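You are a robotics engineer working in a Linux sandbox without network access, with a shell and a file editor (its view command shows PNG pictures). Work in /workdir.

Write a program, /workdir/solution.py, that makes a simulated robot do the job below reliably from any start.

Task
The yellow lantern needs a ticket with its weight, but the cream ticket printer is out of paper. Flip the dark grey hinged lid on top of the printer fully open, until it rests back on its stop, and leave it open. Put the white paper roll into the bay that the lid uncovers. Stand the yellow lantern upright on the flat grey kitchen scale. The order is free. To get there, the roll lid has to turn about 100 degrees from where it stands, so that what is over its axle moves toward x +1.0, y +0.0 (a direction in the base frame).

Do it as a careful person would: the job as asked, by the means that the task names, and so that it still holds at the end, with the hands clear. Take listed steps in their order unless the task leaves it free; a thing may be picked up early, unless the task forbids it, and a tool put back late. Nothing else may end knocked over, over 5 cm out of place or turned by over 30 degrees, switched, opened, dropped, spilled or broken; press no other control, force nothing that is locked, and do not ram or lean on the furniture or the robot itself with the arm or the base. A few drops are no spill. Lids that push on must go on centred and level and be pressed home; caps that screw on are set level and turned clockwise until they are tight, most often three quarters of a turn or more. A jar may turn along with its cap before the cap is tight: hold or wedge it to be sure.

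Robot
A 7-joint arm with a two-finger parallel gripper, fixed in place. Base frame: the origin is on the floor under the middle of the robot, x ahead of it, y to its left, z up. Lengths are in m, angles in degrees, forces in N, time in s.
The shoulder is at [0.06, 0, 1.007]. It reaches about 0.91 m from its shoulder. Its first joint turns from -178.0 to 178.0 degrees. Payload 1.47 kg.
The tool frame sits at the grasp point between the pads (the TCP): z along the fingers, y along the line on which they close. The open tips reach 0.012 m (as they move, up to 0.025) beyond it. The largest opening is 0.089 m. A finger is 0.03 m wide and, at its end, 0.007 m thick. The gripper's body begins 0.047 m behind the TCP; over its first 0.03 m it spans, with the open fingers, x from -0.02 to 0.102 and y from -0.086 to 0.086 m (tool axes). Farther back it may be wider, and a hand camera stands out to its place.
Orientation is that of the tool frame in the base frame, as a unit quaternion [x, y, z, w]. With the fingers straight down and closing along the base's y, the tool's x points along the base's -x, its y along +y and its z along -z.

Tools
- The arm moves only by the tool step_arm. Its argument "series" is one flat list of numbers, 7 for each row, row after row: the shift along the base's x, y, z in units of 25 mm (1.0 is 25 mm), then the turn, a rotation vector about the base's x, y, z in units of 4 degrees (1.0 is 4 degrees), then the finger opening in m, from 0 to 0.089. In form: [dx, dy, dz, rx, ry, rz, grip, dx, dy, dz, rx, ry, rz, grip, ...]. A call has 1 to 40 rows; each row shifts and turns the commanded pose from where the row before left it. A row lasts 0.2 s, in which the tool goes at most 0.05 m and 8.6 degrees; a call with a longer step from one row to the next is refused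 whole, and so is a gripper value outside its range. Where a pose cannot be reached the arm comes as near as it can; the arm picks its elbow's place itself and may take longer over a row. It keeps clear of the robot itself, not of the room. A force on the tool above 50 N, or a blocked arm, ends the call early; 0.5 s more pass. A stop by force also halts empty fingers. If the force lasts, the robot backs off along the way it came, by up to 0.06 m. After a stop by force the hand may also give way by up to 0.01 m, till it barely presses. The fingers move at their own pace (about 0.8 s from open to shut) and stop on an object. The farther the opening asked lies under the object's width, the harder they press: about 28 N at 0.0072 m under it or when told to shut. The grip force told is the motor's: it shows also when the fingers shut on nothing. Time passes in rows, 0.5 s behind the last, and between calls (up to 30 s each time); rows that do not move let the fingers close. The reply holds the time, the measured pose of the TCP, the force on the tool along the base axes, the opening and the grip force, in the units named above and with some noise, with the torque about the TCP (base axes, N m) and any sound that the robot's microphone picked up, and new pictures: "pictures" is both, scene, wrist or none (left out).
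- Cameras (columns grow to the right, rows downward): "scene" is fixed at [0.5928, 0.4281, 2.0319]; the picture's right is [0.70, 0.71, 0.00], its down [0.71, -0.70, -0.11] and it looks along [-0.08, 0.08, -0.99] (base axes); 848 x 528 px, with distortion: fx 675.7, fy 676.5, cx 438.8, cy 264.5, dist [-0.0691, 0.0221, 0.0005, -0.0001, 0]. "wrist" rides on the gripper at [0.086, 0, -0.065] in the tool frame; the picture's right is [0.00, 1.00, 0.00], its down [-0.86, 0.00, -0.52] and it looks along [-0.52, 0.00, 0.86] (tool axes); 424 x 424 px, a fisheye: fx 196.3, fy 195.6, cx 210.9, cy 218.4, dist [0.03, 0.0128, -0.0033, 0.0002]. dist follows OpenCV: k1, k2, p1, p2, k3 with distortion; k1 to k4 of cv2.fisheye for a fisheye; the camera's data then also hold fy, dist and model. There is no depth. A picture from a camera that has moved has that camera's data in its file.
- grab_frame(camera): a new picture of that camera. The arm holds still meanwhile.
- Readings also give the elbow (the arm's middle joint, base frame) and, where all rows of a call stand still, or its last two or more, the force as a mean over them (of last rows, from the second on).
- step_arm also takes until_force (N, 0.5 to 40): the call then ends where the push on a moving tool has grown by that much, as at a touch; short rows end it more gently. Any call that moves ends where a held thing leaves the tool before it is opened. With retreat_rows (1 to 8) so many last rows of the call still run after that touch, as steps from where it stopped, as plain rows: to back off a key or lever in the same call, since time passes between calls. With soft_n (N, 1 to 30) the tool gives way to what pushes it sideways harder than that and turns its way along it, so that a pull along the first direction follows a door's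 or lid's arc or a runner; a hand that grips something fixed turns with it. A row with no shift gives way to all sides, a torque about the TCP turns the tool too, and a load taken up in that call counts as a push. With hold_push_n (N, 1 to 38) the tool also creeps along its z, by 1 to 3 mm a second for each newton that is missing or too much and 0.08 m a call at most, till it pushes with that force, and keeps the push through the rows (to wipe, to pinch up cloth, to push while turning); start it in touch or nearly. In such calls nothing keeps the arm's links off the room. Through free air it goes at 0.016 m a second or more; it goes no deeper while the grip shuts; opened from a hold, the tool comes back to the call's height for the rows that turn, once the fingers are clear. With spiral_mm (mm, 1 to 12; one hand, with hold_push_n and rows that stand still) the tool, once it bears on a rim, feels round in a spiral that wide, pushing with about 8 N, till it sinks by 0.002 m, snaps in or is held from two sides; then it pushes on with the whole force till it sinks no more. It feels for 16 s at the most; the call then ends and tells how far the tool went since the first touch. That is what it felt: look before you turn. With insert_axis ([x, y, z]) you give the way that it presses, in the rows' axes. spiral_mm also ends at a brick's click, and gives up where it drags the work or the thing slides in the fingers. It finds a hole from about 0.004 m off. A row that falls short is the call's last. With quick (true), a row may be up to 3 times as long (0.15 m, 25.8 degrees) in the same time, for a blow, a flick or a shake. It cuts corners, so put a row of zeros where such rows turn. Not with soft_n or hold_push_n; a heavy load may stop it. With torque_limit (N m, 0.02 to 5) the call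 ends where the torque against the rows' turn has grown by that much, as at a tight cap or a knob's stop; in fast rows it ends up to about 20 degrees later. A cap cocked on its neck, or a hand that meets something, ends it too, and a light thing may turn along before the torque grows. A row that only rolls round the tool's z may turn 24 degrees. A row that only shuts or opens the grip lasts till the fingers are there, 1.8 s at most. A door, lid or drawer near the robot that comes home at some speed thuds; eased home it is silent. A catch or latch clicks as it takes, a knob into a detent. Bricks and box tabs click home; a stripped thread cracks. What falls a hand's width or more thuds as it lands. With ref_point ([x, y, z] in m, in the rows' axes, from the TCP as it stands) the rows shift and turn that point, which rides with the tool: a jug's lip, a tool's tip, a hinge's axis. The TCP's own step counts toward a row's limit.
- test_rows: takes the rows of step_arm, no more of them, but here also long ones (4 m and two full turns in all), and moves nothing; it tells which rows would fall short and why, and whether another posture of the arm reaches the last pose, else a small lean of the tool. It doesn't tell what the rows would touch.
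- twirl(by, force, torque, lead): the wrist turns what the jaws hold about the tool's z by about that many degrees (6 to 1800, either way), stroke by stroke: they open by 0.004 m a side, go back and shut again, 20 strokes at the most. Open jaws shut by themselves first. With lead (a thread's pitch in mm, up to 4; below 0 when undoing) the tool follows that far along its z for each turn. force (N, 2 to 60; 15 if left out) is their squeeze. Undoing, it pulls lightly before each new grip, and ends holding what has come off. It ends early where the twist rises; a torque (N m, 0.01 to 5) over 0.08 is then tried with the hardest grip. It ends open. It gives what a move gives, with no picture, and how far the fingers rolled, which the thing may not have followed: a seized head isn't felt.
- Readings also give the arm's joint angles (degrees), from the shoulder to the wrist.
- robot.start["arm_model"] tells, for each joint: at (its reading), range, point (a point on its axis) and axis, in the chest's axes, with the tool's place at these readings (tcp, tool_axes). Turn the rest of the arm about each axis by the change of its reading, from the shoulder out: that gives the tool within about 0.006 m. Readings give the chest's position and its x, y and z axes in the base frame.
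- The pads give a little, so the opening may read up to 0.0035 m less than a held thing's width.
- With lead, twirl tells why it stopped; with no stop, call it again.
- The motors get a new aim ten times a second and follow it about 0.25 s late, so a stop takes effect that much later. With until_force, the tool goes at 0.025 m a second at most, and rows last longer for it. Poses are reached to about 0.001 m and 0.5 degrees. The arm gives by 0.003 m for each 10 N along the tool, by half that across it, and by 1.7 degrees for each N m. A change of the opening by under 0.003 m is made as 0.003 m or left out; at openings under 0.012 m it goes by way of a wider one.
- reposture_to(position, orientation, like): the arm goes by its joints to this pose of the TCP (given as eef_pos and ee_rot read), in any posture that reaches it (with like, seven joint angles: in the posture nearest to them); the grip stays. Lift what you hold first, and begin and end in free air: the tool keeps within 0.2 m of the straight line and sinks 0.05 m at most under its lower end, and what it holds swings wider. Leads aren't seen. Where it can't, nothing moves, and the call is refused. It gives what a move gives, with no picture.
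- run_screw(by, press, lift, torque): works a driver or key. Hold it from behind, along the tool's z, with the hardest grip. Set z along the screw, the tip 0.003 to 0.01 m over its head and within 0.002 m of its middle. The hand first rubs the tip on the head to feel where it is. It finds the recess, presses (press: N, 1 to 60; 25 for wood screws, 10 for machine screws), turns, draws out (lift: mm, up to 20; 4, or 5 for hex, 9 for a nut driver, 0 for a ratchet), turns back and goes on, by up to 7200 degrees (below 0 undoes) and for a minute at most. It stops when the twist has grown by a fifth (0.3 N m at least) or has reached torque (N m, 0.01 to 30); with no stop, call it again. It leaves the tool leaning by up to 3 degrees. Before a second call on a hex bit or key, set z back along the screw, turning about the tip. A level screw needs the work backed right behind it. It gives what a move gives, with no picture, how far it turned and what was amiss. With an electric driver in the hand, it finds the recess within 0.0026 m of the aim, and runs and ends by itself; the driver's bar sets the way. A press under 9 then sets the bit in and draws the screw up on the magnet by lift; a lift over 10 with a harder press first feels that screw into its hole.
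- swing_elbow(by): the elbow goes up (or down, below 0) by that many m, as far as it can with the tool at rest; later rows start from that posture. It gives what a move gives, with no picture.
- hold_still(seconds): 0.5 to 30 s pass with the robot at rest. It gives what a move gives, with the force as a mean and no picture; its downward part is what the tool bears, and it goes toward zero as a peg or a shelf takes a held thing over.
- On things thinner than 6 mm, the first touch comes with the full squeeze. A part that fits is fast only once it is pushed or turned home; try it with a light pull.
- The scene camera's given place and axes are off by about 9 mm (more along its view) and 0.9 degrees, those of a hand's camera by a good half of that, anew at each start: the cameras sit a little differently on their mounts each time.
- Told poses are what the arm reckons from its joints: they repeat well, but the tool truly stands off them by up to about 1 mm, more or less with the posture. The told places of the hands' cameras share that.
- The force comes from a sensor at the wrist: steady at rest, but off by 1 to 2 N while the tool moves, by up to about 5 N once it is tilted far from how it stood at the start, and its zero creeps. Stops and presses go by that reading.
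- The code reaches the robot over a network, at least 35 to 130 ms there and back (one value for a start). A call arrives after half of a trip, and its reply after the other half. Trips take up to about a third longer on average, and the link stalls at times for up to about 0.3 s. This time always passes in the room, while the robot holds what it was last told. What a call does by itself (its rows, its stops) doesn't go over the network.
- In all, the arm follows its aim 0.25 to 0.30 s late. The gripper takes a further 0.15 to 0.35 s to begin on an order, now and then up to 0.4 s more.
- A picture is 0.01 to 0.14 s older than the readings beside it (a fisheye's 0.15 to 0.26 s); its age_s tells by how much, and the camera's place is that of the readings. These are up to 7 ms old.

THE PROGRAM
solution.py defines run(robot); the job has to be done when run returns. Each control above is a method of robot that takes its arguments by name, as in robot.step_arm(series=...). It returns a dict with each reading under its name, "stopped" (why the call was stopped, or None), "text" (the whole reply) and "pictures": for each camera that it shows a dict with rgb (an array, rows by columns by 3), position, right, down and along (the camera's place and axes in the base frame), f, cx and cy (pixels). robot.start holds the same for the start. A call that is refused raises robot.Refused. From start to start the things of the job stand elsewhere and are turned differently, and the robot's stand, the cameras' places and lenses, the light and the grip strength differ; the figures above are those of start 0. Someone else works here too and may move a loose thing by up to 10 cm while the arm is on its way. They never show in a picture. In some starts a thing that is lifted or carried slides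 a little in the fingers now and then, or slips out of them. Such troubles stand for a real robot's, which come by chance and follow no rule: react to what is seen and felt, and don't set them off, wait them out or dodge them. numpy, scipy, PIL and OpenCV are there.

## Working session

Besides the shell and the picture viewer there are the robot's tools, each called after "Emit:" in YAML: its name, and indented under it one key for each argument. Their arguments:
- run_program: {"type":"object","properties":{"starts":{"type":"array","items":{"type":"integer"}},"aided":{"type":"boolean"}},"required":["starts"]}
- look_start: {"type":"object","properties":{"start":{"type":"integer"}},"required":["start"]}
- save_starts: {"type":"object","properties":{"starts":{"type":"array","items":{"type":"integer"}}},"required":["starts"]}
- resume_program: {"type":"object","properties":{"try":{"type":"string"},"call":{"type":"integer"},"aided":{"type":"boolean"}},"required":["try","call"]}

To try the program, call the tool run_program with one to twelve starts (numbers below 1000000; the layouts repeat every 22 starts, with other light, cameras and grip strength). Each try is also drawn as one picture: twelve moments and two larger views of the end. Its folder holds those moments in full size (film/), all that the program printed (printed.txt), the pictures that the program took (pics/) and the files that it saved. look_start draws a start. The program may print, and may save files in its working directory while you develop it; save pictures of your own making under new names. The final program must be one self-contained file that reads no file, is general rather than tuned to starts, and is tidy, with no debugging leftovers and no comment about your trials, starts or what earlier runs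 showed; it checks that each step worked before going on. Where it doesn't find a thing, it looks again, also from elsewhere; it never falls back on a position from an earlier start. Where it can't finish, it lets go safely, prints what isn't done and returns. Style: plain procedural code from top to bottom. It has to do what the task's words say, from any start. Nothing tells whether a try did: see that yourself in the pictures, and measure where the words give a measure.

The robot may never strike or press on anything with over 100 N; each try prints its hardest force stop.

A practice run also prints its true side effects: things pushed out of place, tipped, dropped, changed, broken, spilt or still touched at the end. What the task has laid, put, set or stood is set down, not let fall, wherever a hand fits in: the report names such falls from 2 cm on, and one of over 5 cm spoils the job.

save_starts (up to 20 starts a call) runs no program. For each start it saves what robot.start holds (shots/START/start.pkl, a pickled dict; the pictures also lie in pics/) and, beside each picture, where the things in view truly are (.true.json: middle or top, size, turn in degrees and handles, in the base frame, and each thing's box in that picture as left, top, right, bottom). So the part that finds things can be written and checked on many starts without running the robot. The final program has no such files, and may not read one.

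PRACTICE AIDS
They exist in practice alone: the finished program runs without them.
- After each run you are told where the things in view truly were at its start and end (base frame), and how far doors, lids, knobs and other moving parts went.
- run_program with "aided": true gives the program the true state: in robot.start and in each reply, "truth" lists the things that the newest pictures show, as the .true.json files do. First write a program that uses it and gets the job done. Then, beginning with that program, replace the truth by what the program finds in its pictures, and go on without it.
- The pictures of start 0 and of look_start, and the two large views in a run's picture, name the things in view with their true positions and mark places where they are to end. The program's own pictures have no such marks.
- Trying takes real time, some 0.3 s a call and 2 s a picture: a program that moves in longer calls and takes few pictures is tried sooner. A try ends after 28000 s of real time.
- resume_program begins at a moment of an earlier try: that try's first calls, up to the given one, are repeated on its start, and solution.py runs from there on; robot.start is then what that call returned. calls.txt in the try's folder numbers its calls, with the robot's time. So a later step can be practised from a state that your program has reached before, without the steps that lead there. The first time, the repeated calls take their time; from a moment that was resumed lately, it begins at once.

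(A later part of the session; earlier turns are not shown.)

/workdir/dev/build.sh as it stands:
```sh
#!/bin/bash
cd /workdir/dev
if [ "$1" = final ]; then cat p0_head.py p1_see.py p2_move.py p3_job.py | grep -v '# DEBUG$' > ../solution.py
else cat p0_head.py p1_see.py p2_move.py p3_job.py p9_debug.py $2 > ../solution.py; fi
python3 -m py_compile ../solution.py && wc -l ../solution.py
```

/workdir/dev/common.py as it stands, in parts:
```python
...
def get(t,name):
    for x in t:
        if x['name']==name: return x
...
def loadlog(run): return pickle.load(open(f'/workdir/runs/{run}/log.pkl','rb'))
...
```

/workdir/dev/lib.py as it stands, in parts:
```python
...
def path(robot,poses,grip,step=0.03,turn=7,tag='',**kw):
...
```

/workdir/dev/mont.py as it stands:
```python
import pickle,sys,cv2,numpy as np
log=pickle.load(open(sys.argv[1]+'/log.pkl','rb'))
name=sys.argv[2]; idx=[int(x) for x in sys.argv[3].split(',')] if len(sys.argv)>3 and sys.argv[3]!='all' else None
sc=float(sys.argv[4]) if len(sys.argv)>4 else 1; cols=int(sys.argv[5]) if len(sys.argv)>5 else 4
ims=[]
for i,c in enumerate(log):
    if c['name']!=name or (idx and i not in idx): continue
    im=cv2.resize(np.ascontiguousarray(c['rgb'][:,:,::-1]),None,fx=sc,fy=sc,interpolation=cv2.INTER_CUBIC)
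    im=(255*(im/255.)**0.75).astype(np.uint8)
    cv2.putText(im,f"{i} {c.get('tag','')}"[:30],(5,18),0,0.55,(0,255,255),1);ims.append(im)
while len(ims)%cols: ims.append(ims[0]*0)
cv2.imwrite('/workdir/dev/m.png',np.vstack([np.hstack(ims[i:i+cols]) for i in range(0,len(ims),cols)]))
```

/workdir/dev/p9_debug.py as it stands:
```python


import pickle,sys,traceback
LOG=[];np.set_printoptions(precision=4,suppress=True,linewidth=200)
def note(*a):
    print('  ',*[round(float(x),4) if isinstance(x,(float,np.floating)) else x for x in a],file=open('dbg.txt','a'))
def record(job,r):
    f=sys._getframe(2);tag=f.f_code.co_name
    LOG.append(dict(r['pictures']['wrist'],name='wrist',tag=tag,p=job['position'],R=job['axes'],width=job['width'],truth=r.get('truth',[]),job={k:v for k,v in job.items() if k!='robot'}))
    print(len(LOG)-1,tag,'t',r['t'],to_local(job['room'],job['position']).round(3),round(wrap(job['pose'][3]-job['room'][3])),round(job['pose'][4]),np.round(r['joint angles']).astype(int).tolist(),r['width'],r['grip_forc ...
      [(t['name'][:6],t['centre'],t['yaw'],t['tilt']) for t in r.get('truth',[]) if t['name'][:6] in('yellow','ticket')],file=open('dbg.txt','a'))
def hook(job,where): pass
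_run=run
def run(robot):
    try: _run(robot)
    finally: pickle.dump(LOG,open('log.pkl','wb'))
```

Emit:
run_program:
  starts: [14,0]
  aided: true

```text
start 14: the program ran to its end; ended at 220 s after 126 calls; force stops 0; side effects: none; picture: runs/008_start14/film.png
truly, at the start (base frame, m): roll lid middle [0.491, -0.631, 0.99], turned to -0.0 degrees (shut 0.0, open 100.0); ticket paper roll middle [0.355, -0.131, 0.93], turned -122.0 degrees; yellow tealight lantern middle [0.53, -0.277, 0.967], turned -77.0 degrees; kitchen scale pan top [0.77, -0.418, 0.918], turned 180.0 degrees; olive cockroach spray can middle [0.002, -0.443, 1.215], turned 162.0 degrees; solar wall light box middle [0.062, -0.495, 1.523], turned 180.0 degrees; olive cockroach spray can middle [0.345, -0.62, 1.017], turned 180.0 degrees; solar wall light box middle [-0.044, -0.405, 1.523], turned 180.0 degrees; clear key middle [0.475, -0.519, 0.992], slid to -0.0 (shut 0.0, open 0.003); print key middle [0.52, -0.519, 0.992], slid to -0.0 (shut 0.0, open 0.003)
truly, at the end (base frame, m): roll lid middle [0.492, -0.716, 1.056], turned to 100.0 degrees (shut 0.0, open 100.0); ticket paper roll middle [0.494, -0.637, 0.942], turned 175.0 degrees; yellow tealight lantern middle [0.774, -0.42, 0.985], turned -121.0 degrees; kitchen scale pan top [0.77, -0.418, 0.918], turned 180.0 degrees; print key middle [0.518, -0.523, 0.992], slid to -0.0 (shut 0.0, open 0.003); clear key middle [0.473, -0.524, 0.992], slid to -0.0 (shut 0.0, open 0.003); printer power switch middle [0.633, -0.522, 0.991], slid to 0.0 (shut 0.0, open 0.012); kitchen scale tare button middle [0.715, -0.314, 0.919], slid to -0.0 (shut 0.0, open 0.002); price ticket printer middle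 [0.549, -0.565, 1.017], turned -179.0 degrees; olive cockroach spray can middle [0.345, -0.62, 1.017], turned 180.0 degrees; kitchen scale middle [0.77, -0.4, 0.909], turned 180.0 degrees
truly, parts that move: roll lid turns from 0 (shut) to 100 (open) degrees: -0 at the start, -0 to 100 on the way, 100 at the end; clear key slides from 0 (shut) to 3 (open) mm: -0 at the start, -0 to -0 on the way, -0 at the end; print key slides from 0 (shut) to 3 (open) mm: -0 at the start, -0 to -0 on the way, -0 at the end; printer power switch slides from 0 (shut) to 12 (open) mm: 0 at the start, 0 to 0 on the way, 0 at the end; kitchen scale tare button slides from 0 (shut) to 2 (open) mm: -0 at the start, -0 to -0 on the way, -0 at the end; test box door turns from 0 (shut) to 115 (open) degrees: 0 at the start, 0 to 0 on the way, 0 at the end
Done: the lantern on the scale
Done: the lid fully open
Done: the roll in the bay

start 0: the program ran to its end; ended at 159 s after 82 calls; force stops 0; side effects: none; picture: runs/008_start0/film.png
truly, at the start (base frame, m): roll lid middle [0.681, 0.441, 0.99], turned to -0.0 degrees (shut 0.0, open 100.0); ticket paper roll middle [0.308, 0.287, 0.93], turned 64.0 degrees; yellow tealight lantern middle [0.253, 0.567, 0.967], turned 79.0 degrees; kitchen scale pan top [0.468, 0.72, 0.918], turned -90.0 degrees; olive cockroach spray can middle [0.493, -0.048, 1.215], turned -108.0 degrees; clear key middle [0.569, 0.425, 0.992], slid to -0.0 (shut 0.0, open 0.003); olive cockroach spray can middle [0.553, -0.095, 1.215], turned -88.0 degrees; print key middle [0.569, 0.47, 0.992], slid to -0.0 (shut 0.0, open 0.003); olive cockroach spray can middle [0.67, 0.295, 1.017], turned -90.0 degrees
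truly, at the end (base frame, m): roll lid middle [0.762, 0.441, 1.056], turned to 100.0 degrees (shut 0.0, open 100.0); ticket paper roll middle [0.679, 0.443, 0.942], turned 49.0 degrees; printer roll bay top [0.687, 0.445, 0.912], turned -90.0 degrees; yellow tealight lantern middle [0.468, 0.72, 0.985], turned 60.0 degrees; kitchen scale pan top [0.468, 0.72, 0.918], turned -90.0 degrees; clear key middle [0.57, 0.424, 0.992], slid to -0.0 (shut 0.0, open 0.003); print key middle [0.57, 0.469, 0.992], slid to -0.0 (shut 0.0, open 0.003); printer power switch middle [0.57, 0.584, 0.991], slid to 0.0 (shut 0.0, open 0.012); kitchen scale tare button middle [0.364, 0.665, 0.919], slid to -0.0 (shut 0.0, open 0.002); price ticket printer middle [0.612, 0.499, 1.017], turned -90.0 degrees; olive cockroach spray can middle [0.67, 0.295, 1.017], turned -90.0 degrees; kitchen scale middle [0.45, 0.72, 0.909], turned -90.0 degrees
truly, parts that move: roll lid turns from 0 (shut) to 100 (open) degrees: -0 at the start, -0 to 100 on the way, 100 at the end; clear key slides from 0 (shut) to 3 (open) mm: -0 at the start, -0 to -0 on the way, -0 at the end; print key slides from 0 (shut) to 3 (open) mm: -0 at the start, -0 to -0 on the way, -0 at the end; printer power switch slides from 0 (shut) to 12 (open) mm: 0 at the start, 0 to 0 on the way, 0 at the end; kitchen scale tare button slides from 0 (shut) to 2 (open) mm: -0 at the start, -0 to -0 on the way, -0 at the end; test box door turns from 0 (shut) to 115 (open) degrees: 0 at the start, 0 to 0 on the way, 0 at the end
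Done: the lantern on the scale
Done: the lid fully open
Done: the roll in the bay
```

```bash
cd /workdir; cut -c1-200 runs/008_start14/dbg.txt
```

```text
   printer 0.8543 0.8833
   offset [-0.0031  0.007   0.0061  0.0721] 0.6393
0 survey t 11.9 [-0.399  0.     0.3  ] 55 25 [-30, -6, -4, 95, -1, 67, 1] 0.0889 0.0 [('ticket', [0.355, -0.131, 0.93], -122.0, 0), ('yellow', [0.53, -0.277, 0.967], -77.0, 0)]
   printer 0.8557 1.0
1 survey t 14.1 [-0.4  0.   0.3] 55 25 [-30, -7, -4, 95, -1, 67, 1] 0.0889 0.1 [('ticket', [0.355, -0.131, 0.93], -122.0, 0), ('yellow', [0.53, -0.277, 0.967], -77.0, 0)]
   scale 0.9241 0.9712
   roll 0.9 0.9597 1.0
   lantern 1.2653 [  0.5336  -0.2805   0.9    193.2408   0.       0.    ]
2 pick_up t 19.1 [-0.42   0.037  0.187] 103 40 [-23, -4, -17, 114, 40, 52, -74] 0.0889 0.1 [('ticket', [0.355, -0.131, 0.93], -122.0, 0), ('yellow', [0.53, -0.277, 0.967], -77.0, 0)]
   lantern 0.7087 [  0.5335  -0.2773   0.9    193.595    0.       0.    ]
   stage 0 0.0032
3 pick_up t 22.2 [-0.423  0.037  0.151] 103 40 [-23, -3, -17, 118, 43, 48, -78] 0.0889 0.1 [('ticket', [0.355, -0.131, 0.93], -122.0, 0), ('yellow', [0.53, -0.277, 0.967], -77.0, 0)]
   lantern 0.744 [  0.5331  -0.2772   0.9    193.5032   0.       0.    ]
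   stage 1 0.0004
4 pick_up t 25.4 [-0.424  0.037  0.116] 103 40 [-22, -2, -17, 121, 46, 44, -83] 0.0889 0.1 [('ticket', [0.355, -0.131, 0.93], -122.0, 0), ('yellow', [0.53, -0.277, 0.967], -77.0, 0)]
   lantern 0.7076 [  0.5331  -0.2771   0.9    103.7597   0.       0.    ]
   stage 2 0.0002
5 pick_up t 28.5 [-0.424  0.036  0.082] 103 40 [-22, 1, -17, 123, 51, 41, -88] 0.0889 0.1 [('ticket', [0.355, -0.131, 0.93], -122.0, 0), ('yellow', [0.53, -0.277, 0.967], -77.0, 0)]
   lantern 1.0336 [ 0.5326 -0.2772  0.9    13.8433  0.      0.    ]
   stage 3 0.0005
   path 0.04 0.0
6 put_on_scale t 35.1 [-0.368  0.133  0.12 ] 59 40 [-8, 13, -23, 111, 13, 18, -9] 0.0735 27.9 [('ticket', [0.355, -0.131, 0.93], -122.0, 0), ('yellow', [0.628, -0.333, 1.004], -121.0, 3)]
   scale 0.8636 0.907
7 put_on_scale t 38.6 [-0.282  0.276  0.122] 59 40 [-22, 51, -18, 51, 19, 40, -8] 0.0735 28.1 [('ticket', [0.355, -0.131, 0.93], -122.0, 0), ('yellow', [0.772, -0.418, 1.006], -121.0, 3)]
   still there [-0.0012 -0.0016  0.      0.0204] 0.9077
   STOP stopped in row 13: the force on the tool changed by as much as was asked; the commanded pose now lies on the row's line, as far along as the tool got [-0.7, 0.6, 1.1] 0.0735 28.2
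   SHORT [ 0.0004 -0.0005  0.0112] 
   STOP stopped in row 4: the force on the tool changed by as much as was asked; the commanded pose now lies on the row's line, as far along as the tool got [-0.3, 0.5, 1.3] 0.0735 27.9
   SHORT [-0.0003  0.0003  0.0111] 
   set down 0.0031
8 survey t 53.2 [-0.399 -0.     0.3  ] 55 25 [-9, -8, -23, 95, -4, 67, 3] 0.0889 0.0 [('ticket', [0.355, -0.131, 0.93], -122.0, 0), ('yellow', [0.774, -0.42, 0.985], -121.0, 0)]
   still there [ 0.0022 -0.0001  0.      0.3656] 0.8269
   roll 0.9 0.9629 1.0
   lantern 0.9758 [  0.7794  -0.4204   0.918  150.2904   0.       0.    ]
9 face_printer t 57.5 [-0.209 -0.     0.2  ] 5 45 [-16, 13, -29, 96, -34, 42, 63] 0.0889 0.1 [('ticket', [0.355, -0.131, 0.93], -122.0, 0), ('yellow', [0.774, -0.42, 0.985], -121.0, 0)]
   printer 0.8159 0.9759
   lid [1.622] 0.7179
10 raise_lid t 59.8 [-0.13  -0.005  0.158] 0 35 [-30, 31, -24, 75, -13, 50, 47] 0.0598 0.0 [('ticket', [0.355, -0.131, 0.93], -122.0, 0), ('yellow', [0.774, -0.42, 0.985], -121.0, 0)]
   still there [-0.0012 -0.0008  0.     -0.484 ] 0.625
   STOP stopped in row 9: the force on the tool changed by as much as was asked; the commanded pose now lies on the row's line, as far along as the tool got [-0.9, 1.3, 0.3] 0.0598 0.9
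   SHORT [0.0005 0.0002 0.0103] 
   STOP stopped in row 4: the force on the tool changed by as much as was asked; the commanded pose now lies on the row's line, as far along as the tool got [-1.0, 1.4, 0.2] 0.0598 0.2
   SHORT [ 0.0001 -0.0001  0.0103] 
   deck -0.0017
11 face_printer t 76.9 [-0.21  -0.006  0.2  ] 5 45 [-14, 13, -31, 98, -35, 42, 63] 0.0889 0.1 [('ticket', [0.355, -0.131, 0.93], -122.0, 0), ('yellow', [0.774, -0.42, 0.985], -121.0, 0)]
   printer 0.8714 0.9286
   lid [1.4166] 0.5256
12 raise_lid t 79.4 [-0.13  -0.006  0.157] 0 35 [-29, 31, -26, 75, -12, 50, 47] 0.0595 0.0 [('ticket', [0.355, -0.131, 0.93], -122.0, 0), ('yellow', [0.774, -0.42, 0.985], -121.0, 0)]
   still there [-0.0019 -0.0018  0.     -0.2084] 0.2824
13 face_printer t 82.1 [-0.209 -0.006  0.2  ] 5 45 [-13, 13, -32, 98, -35, 41, 63] 0.0889 0.0 [('ticket', [0.355, -0.131, 0.93], -122.0, 0), ('yellow', [0.774, -0.42, 0.985], -121.0, 0)]
   printer 0.883 0.9286
   lid [1.3112] 0.5321
14 raise_lid t 84.4 [-0.13  -0.006  0.157] 0 35 [-28, 31, -27, 76, -12, 49, 47] 0.0595 0.1 [('ticket', [0.355, -0.131, 0.93], -122.0, 0), ('yellow', [0.774, -0.42, 0.985], -121.0, 0)]
   still there [-0.0017 -0.0024  0.     -0.1165] 0.289
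   STOP stopped in row 10: the force on the tool changed by as much as was asked; the commanded pose now lies on the row's line, as far along as the tool got [-1.1, 0.5, 0.7] 0.0595 0.4
   SHORT [-0.0002 -0.      0.0082] 
   STOP stopped in row 3: the force on the tool changed by as much as was asked; the commanded pose now lies on the row's line, as far along as the tool got [-1.2, 0.6, 0.5] 0.0598 0.4
   SHORT [-0.0001  0.0001  0.0082] 
   deck -0.0038
15 face_printer t 97.3 [-0.21  -0.006  0.2  ] 5 45 [-12, 13, -33, 98, -34, 41, 62] 0.0889 0.1 [('ticket', [0.355, -0.131, 0.93], -122.0, 0), ('yellow', [0.774, -0.42, 0.985], -121.0, 0)]
   printer 0.8736 0.9167
   lid [1.8421] 0.529
16 raise_lid t 99.7 [-0.13  -0.006  0.157] 0 35 [-28, 31, -28, 75, -11, 50, 46] 0.0595 0.0 [('ticket', [0.355, -0.131, 0.93], -122.0, 0), ('yellow', [0.774, -0.42, 0.985], -121.0, 0)]
   still there [-0.0017 -0.0019  0.     -0.2017] 0.2903
   STOP stopped in row 10: the force on the tool changed by as much as was asked; the commanded pose now lies on the row's line, as far along as the tool got [-0.9, 0.4, 0.4] 0.0595 0.4
   SHORT [-0.0002 -0.0001  0.0081] 
   STOP stopped in row 3: the force on the tool changed by as much as was asked; the commanded pose now lies on the row's line, as far along as the tool got [-0.9, 0.7, 0.6] 0.0595 0.4
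   SHORT [0.0002 0.0002 0.0081] 
   deck -0.0039
17 face_printer t 113.0 [-0.21  -0.006  0.2  ] 5 45 [-11, 13, -34, 97, -33, 41, 62] 0.0889 0.1 [('ticket', [0.355, -0.131, 0.93], -122.0, 0), ('yellow', [0.774, -0.42, 0.985], -121.0, 0)]
   printer 0.882 0.9286
   lid [60.1908] 0.5168
   STOP stopped in row 11: the force on the tool changed by as much as was asked; the commanded pose now lies on the row's line, as far along as the tool got [-1.6, 0.4, -0.1] 0.0 21.5
   SHORT [-0.0015  0.0137  0.0039] 
   pushed True 99.1465 [-1.6  0.4 -0.1]
18 face_printer t 128.7 [-0.211 -0.005  0.2  ] 5 45 [-21, 12, -23, 97, -37, 42, 64] 0.0889 0.0 [('ticket', [0.355, -0.131, 0.93], -122.0, 0), ('yellow', [0.774, -0.42, 0.985], -121.0, 0)]
   printer 0.8805 0.9405
   lid [96.8829] 0.5329
19 face_printer t 130.8 [-0.206 -0.007  0.2  ] 6 45 [-22, 12, -23, 97, -36, 42, 62] 0.0889 0.1 [('ticket', [0.355, -0.131, 0.93], -122.0, 0), ('yellow', [0.774, -0.42, 0.985], -121.0, 0)]
   printer 0.8743 0.9286
   bay [0.266  0.3219 0.3469 0.3537]
20 survey t 135.0 [-0.4 -0.   0.3] 55 25 [-16, -7, -17, 95, -3, 67, 2] 0.0889 0.1 [('ticket', [0.355, -0.131, 0.93], -122.0, 0), ('yellow', [0.774, -0.42, 0.985], -121.0, 0)]
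   roll 0.9 0.9549 1.0
21 pick_up t 140.1 [-0.564 -0.135  0.167] 15 35 [-20, -45, 11, 146, -26, 64, 72] 0.0889 0.1 [('ticket', [0.355, -0.131, 0.93], -122.0, 0), ('yellow', [0.774, -0.42, 0.985], -121.0, 0)]
   roll 0.9 0.9794 0.9167
   stage 0 0.0054
22 pick_up t 143.2 [-0.568 -0.14   0.132] 15 35 [-20, -46, 12, 152, -26, 60, 75] 0.0889 0.1 [('ticket', [0.355, -0.131, 0.93], -122.0, 0), ('yellow', [0.774, -0.42, 0.985], -121.0, 0)]
   roll 0.9 0.9324 0.8333
   stage 1 0.0002
23 pick_up t 146.2 [-0.567 -0.139  0.098] 15 35 [-21, -45, 13, 157, -27, 54, 78] 0.0889 0.1 [('ticket', [0.355, -0.131, 0.93], -122.0, 0), ('yellow', [0.774, -0.42, 0.985], -121.0, 0)]
   roll 0.9 0.9172 0.7821
   stage 2 0.0005
24 pick_up t 149.1 [-0.568 -0.139  0.062] 15 35 [-22, -43, 14, 161, -29, 48, 82] 0.0889 0.1 [('ticket', [0.355, -0.131, 0.93], -122.0, 0), ('yellow', [0.774, -0.42, 0.985], -121.0, 0)]
   roll 0.9 0.8472 0.5583
   stage 3 0.0004
   path 0.04 0.0
25 put_in_bay t 157.5 [-0.321 -0.009  0.102] 16 35 [-37, 2, 0, 120, -37, 35, 63] 0.0633 27.9 [('ticket', [0.486, -0.376, 0.969], -126.0, 0), ('yellow', [0.774, -0.42, 0.985], -121.0, 0)]
   printer 0.7704 0.8148
   STOP stopped in row 5: the held thing left the tool; the commanded pose is now the measured one [-0.7, 0.6, 0.0] 0.0522 0.0
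   SHORT [-0.0047  0.2161 -0.0059] 
26 face_printer t 164.0 [-0.205 -0.005  0.2  ] 6 45 [-38, 12, -5, 96, -41, 43, 65] 0.0889 0.1 [('ticket', [0.493, -0.396, 0.933], -145.0, 6), ('yellow', [0.774, -0.42, 0.985], -121.0, 0)]
   printer 0.8707 0.9524
   roll 0.9 0.7431 1.0
27 pick_up t 168.6 [-0.304 -0.004  0.169] 47 35 [-40, -2, -2, 118, 0, 30, 0] 0.0889 0.1 [('ticket', [0.493, -0.396, 0.933], -145.0, 6), ('yellow', [0.774, -0.42, 0.985], -121.0, 0)]
   roll 0.9 0.9617 0.9792
   stage 0 0.0029
28 pick_up t 171.6 [-0.306 -0.001  0.133] 47 35 [-40, 0, -2, 121, -1, 24, 1] 0.0889 0.1 [('ticket', [0.493, -0.396, 0.933], -145.0, 6), ('yellow', [0.774, -0.42, 0.985], -121.0, 0)]
   roll 0.9 0.929 0.875
   stage 1 0.0003
29 pick_up t 174.5 [-0.305 -0.001  0.098] 47 35 [-40, 2, -2, 124, 0, 18, 1] 0.0889 0.0 [('ticket', [0.493, -0.396, 0.933], -145.0, 6), ('yellow', [0.774, -0.42, 0.985], -121.0, 0)]
   roll 0.9 0.9202 0.8701
   stage 2 0.0002
30 pick_up t 177.5 [-0.305 -0.001  0.063] 47 35 [-40, 5, -3, 127, 0, 13, 0] 0.0889 0.0 [('ticket', [0.493, -0.396, 0.933], -145.0, 6), ('yellow', [0.774, -0.42, 0.985], -121.0, 0)]
   roll 0.9 0.7985 0.7672
   stage 3 0.0009
   path 0.04 0.0
31 put_in_bay t 183.4 [-0.32  -0.009  0.104] 16 35 [-34, 2, -2, 120, -37, 35, 63] 0.064 28.2 [('ticket', [0.486, -0.38, 0.973], -176.0, 5), ('yellow', [0.774, -0.42, 0.985], -121.0, 0)]
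   printer 0.7833 0.8426
32 put_in_bay t 188.2 [-0.063 -0.003  0.18 ] 5 35 [-50, 44, -3, 49, -19, 59, 39] 0.064 27.4 [('ticket', [0.493, -0.637, 1.05], 173.0, 6), ('yellow', [0.774, -0.42, 0.985], -121.0, 0)]
   still there [-0.0025  0.0002  0.      0.0445] 0.4891
   STOP stopped in row 16: the force on the tool changed by as much as was asked; the commanded pose now lies on the row's line, as far along as the tool got [-1.3, 0.6, 0.4] 0.064 27.6
   SHORT [-0.0002 -0.0005  0.0101] 
   STOP stopped in row 4: the force on the tool changed by as much as was asked; the commanded pose now lies on the row's line, as far along as the tool got [-0.9, 0.2, 0.8] 0.064 27.8
   SHORT [-0.0001 -0.0002  0.0099] 
   set down -0.0001
33 face_printer t 205.8 [-0.206 -0.005  0.2  ] 6 45 [-32, 12, -11, 96, -40, 43, 64] 0.0889 0.0 [('ticket', [0.494, -0.637, 0.942], 175.0, 0), ('yellow', [0.774, -0.42, 0.985], -121.0, 0)]
   printer 0.8235 0.9405
   bay [0.2193 0.889  1.2619 1.2929]
34 survey t 210.1 [-0.4    0.     0.299] 55 25 [-28, -7, -6, 96, -2, 67, 1] 0.0889 0.0 [('ticket', [0.494, -0.637, 0.942], 175.0, 0), ('yellow', [0.774, -0.42, 0.985], -121.0, 0)]
   still there [0.0018 0.0002 0.     0.2599] 0.8365
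   roll 0.989 0.8837 0.3333
   lying roll 0.6156 [np.float64(0.4090909090909091), np.float64(0.40476190476190477)]
   lying roll 0.6006 [np.float64(0.3333333333333333), np.float64(0.2619047619047619)]
   lantern 0.908 [  0.7791  -0.4206   0.918  150.5249   0.       0.    ]
35 face_printer t 214.5 [-0.206 -0.007  0.2  ] 6 45 [-32, 12, -12, 97, -40, 43, 64] 0.0889 0.0 [('ticket', [0.494, -0.637, 0.942], 175.0, 0), ('yellow', [0.774, -0.42, 0.985], -121.0, 0)]
   printer 0.8267 0.9167
   lid [100.5344] 0.6467
36 face_printer t 216.6 [-0.206 -0.007  0.2  ] 6 45 [-32, 12, -12, 97, -40, 43, 64] 0.0889 0.1 [('ticket', [0.494, -0.637, 0.942], 175.0, 0), ('yellow', [0.774, -0.42, 0.985], -121.0, 0)]
   printer 0.827 0.9286
   bay [0.2137 0.8789 1.2675 1.2902]
```

View /workdir/runs/008_start14/film.png

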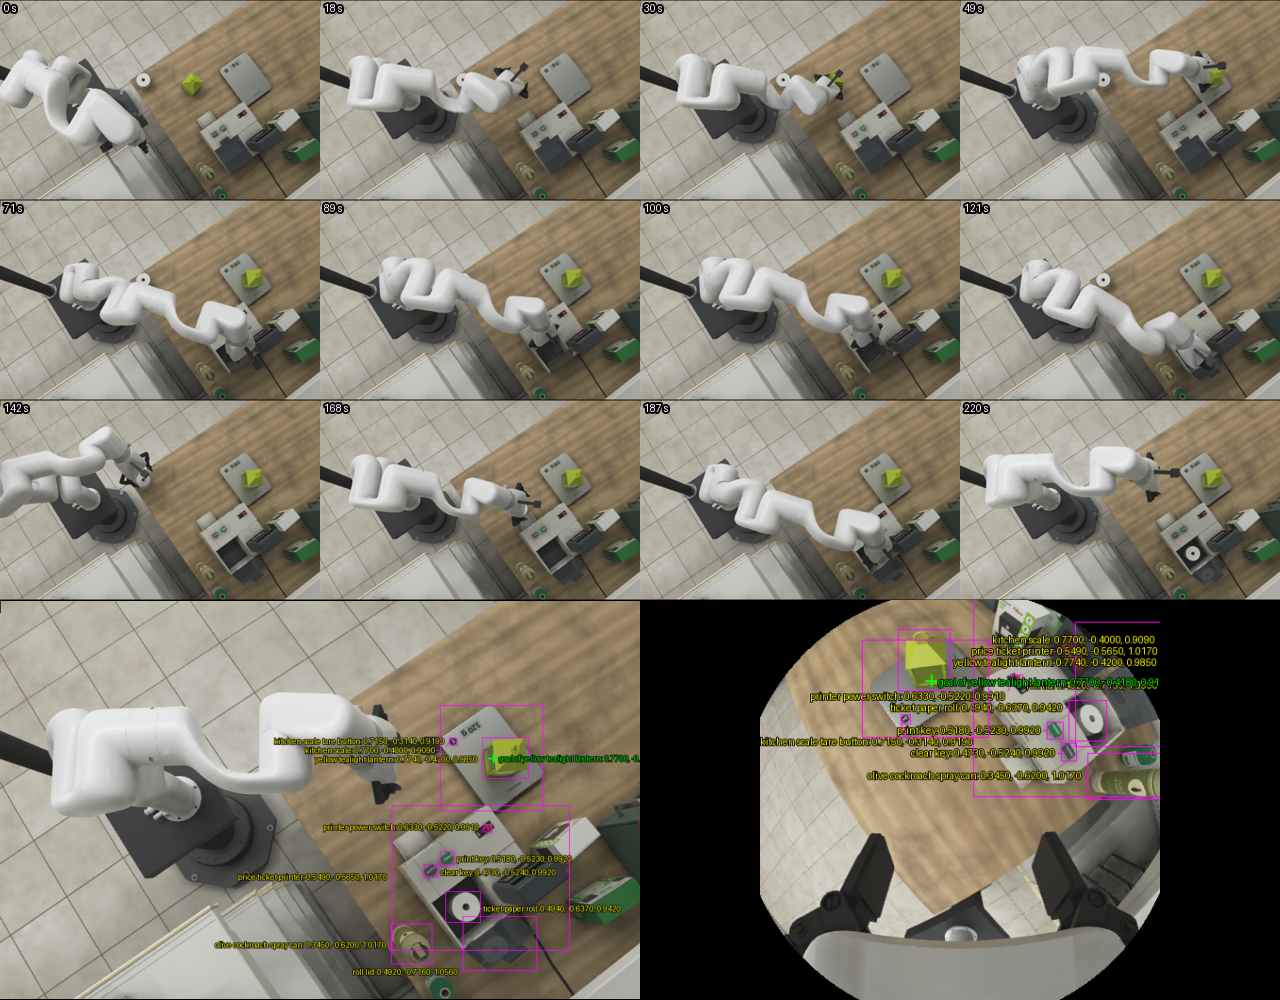

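```bash
cd /workdir; python3 dev/mont.py runs/008_start14 wrist 9,10,11,12,17,18,26,32 1.1 4; python3 - <<'E'
import sys;sys.path.insert(0,'dev')
from common import *
print([(i,get(c['truth'],'roll lid')['now']) for i,c in enumerate(loadlog('008_start14')) if get(c['truth'],'roll lid')])
E
grep -v '^ *\(STOP\|SHORT\|stage\)' runs/008_start0/dbg.txt | cut -c1-150 | grep -v '^[0-9]' | tr '\n' ';' | sed 's/  */ /g'
```

```text
[(0, -0.0), (1, -0.0), (2, -0.0), (3, -0.0), (4, -0.0), (5, -0.0), (6, -0.0), (7, -0.0), (8, -0.0), (9, -0.0), (10, -0.0), (11, 56.5), (12, 56.5), (13, 56.5), (14, 56.5), (15, 56.4), (16, 56.4), (17, 56.4), (18, 100.0), (19, 100.0), (20, 100.0), (21, 100.0), (22, 100.0), (23, 100.0), (24, 100.0), (25, 100.0), (26, 100.0), (27, 100.0), (28, 100.0), (29, 100.0), (30, 100.0), (31, 100.0), (32, 100.0), (33, 100.0), (34, 100.0), (35, 100.0), (36, 100.0)]
 printer 0.8697 0.8824; offset [-0.0027 0. -0.0084 -0.025 ] 0.6604; printer 0.8739 1.0; scale 0.914 0.9515; roll 0.9 0.956 0.9583; lantern 1.8816 [ 0.2551 0.567 0.9 169.3183 0. 0. ]; lantern 0.8004 [ 0.2538 0.5683 0.9 79.5477 0. 0. ]; lantern 0.8841 [ 0.2534 0.5681 0.9 79.696 0. 0. ]; lantern 1.2369 [ 0.2535 0.568 0.9 -10.2729 0. 0. ]; lantern 1.4388 [ 0.253 0.568 0.9 79.5779 0. 0. ]; path 0.04 0.0; scale 0.8888 0.9455; still there [ 0.0017 -0.0003 0. -0.115 ] 0.9024; set down 0.0035; still there [-0.0002 0.0004 0. 0.2473] 0.8544; roll 0.9 0.9587 0.9583; lantern 1.0202 [ 0.4682 0.7215 0.918 61.168 0. 0. ]; printer 0.8077 0.9506; lid [1.3036] 0.6577; still there [ 0.001 -0.0009 0. -0.6944] 0.5735; deck -0.0036; printer 0.8769 0.9383; lid [1.3193] 0.4094; pushed True 99.3378 [-0.3 0.1 0.2]; printer 0.8772 0.9753; lid [100.4657] 0.717; printer 0.8764 0.9506; bay [0.2604 0.3068 0.3341 0.3409]; roll 0.9 0.9509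 0.9167; roll 0.9 0.9817 1.0; roll 0.9 0.9349 1.0; roll 0.9 0.9422 0.9861; roll 0.9 0.8844 0.8125; path 0.04 0.0; printer 0.8481 0.6634; still there [ 0.0012 -0.0001 0. 0.3433] 0.5; set down -0.0008; printer 0.7921 0.963; bay [0.2056 1.1224 1.2667 1.2849]; still there [ 0. -0. 0. 0.0573] 0.8641; roll 0.989 0.8773 0.3333; roll 0.918 0.7953 0.3333; lying roll 0.6413 [np.float64(0.40476190476190477), np.float64(0.5)]; lying roll 0.6168 [np.float64(0.30952380952380953), np.float64(0.32558139534883723)]; lantern 1.0338 [ 0.4683 0.7213 0.918 61.5181 0. 0. ]; printer 0.8026 0.9753; lid [101.2587] 0.7233; printer 0.8025 0.963; bay [0.2175 1.1279 1.2559 1.2827];
```

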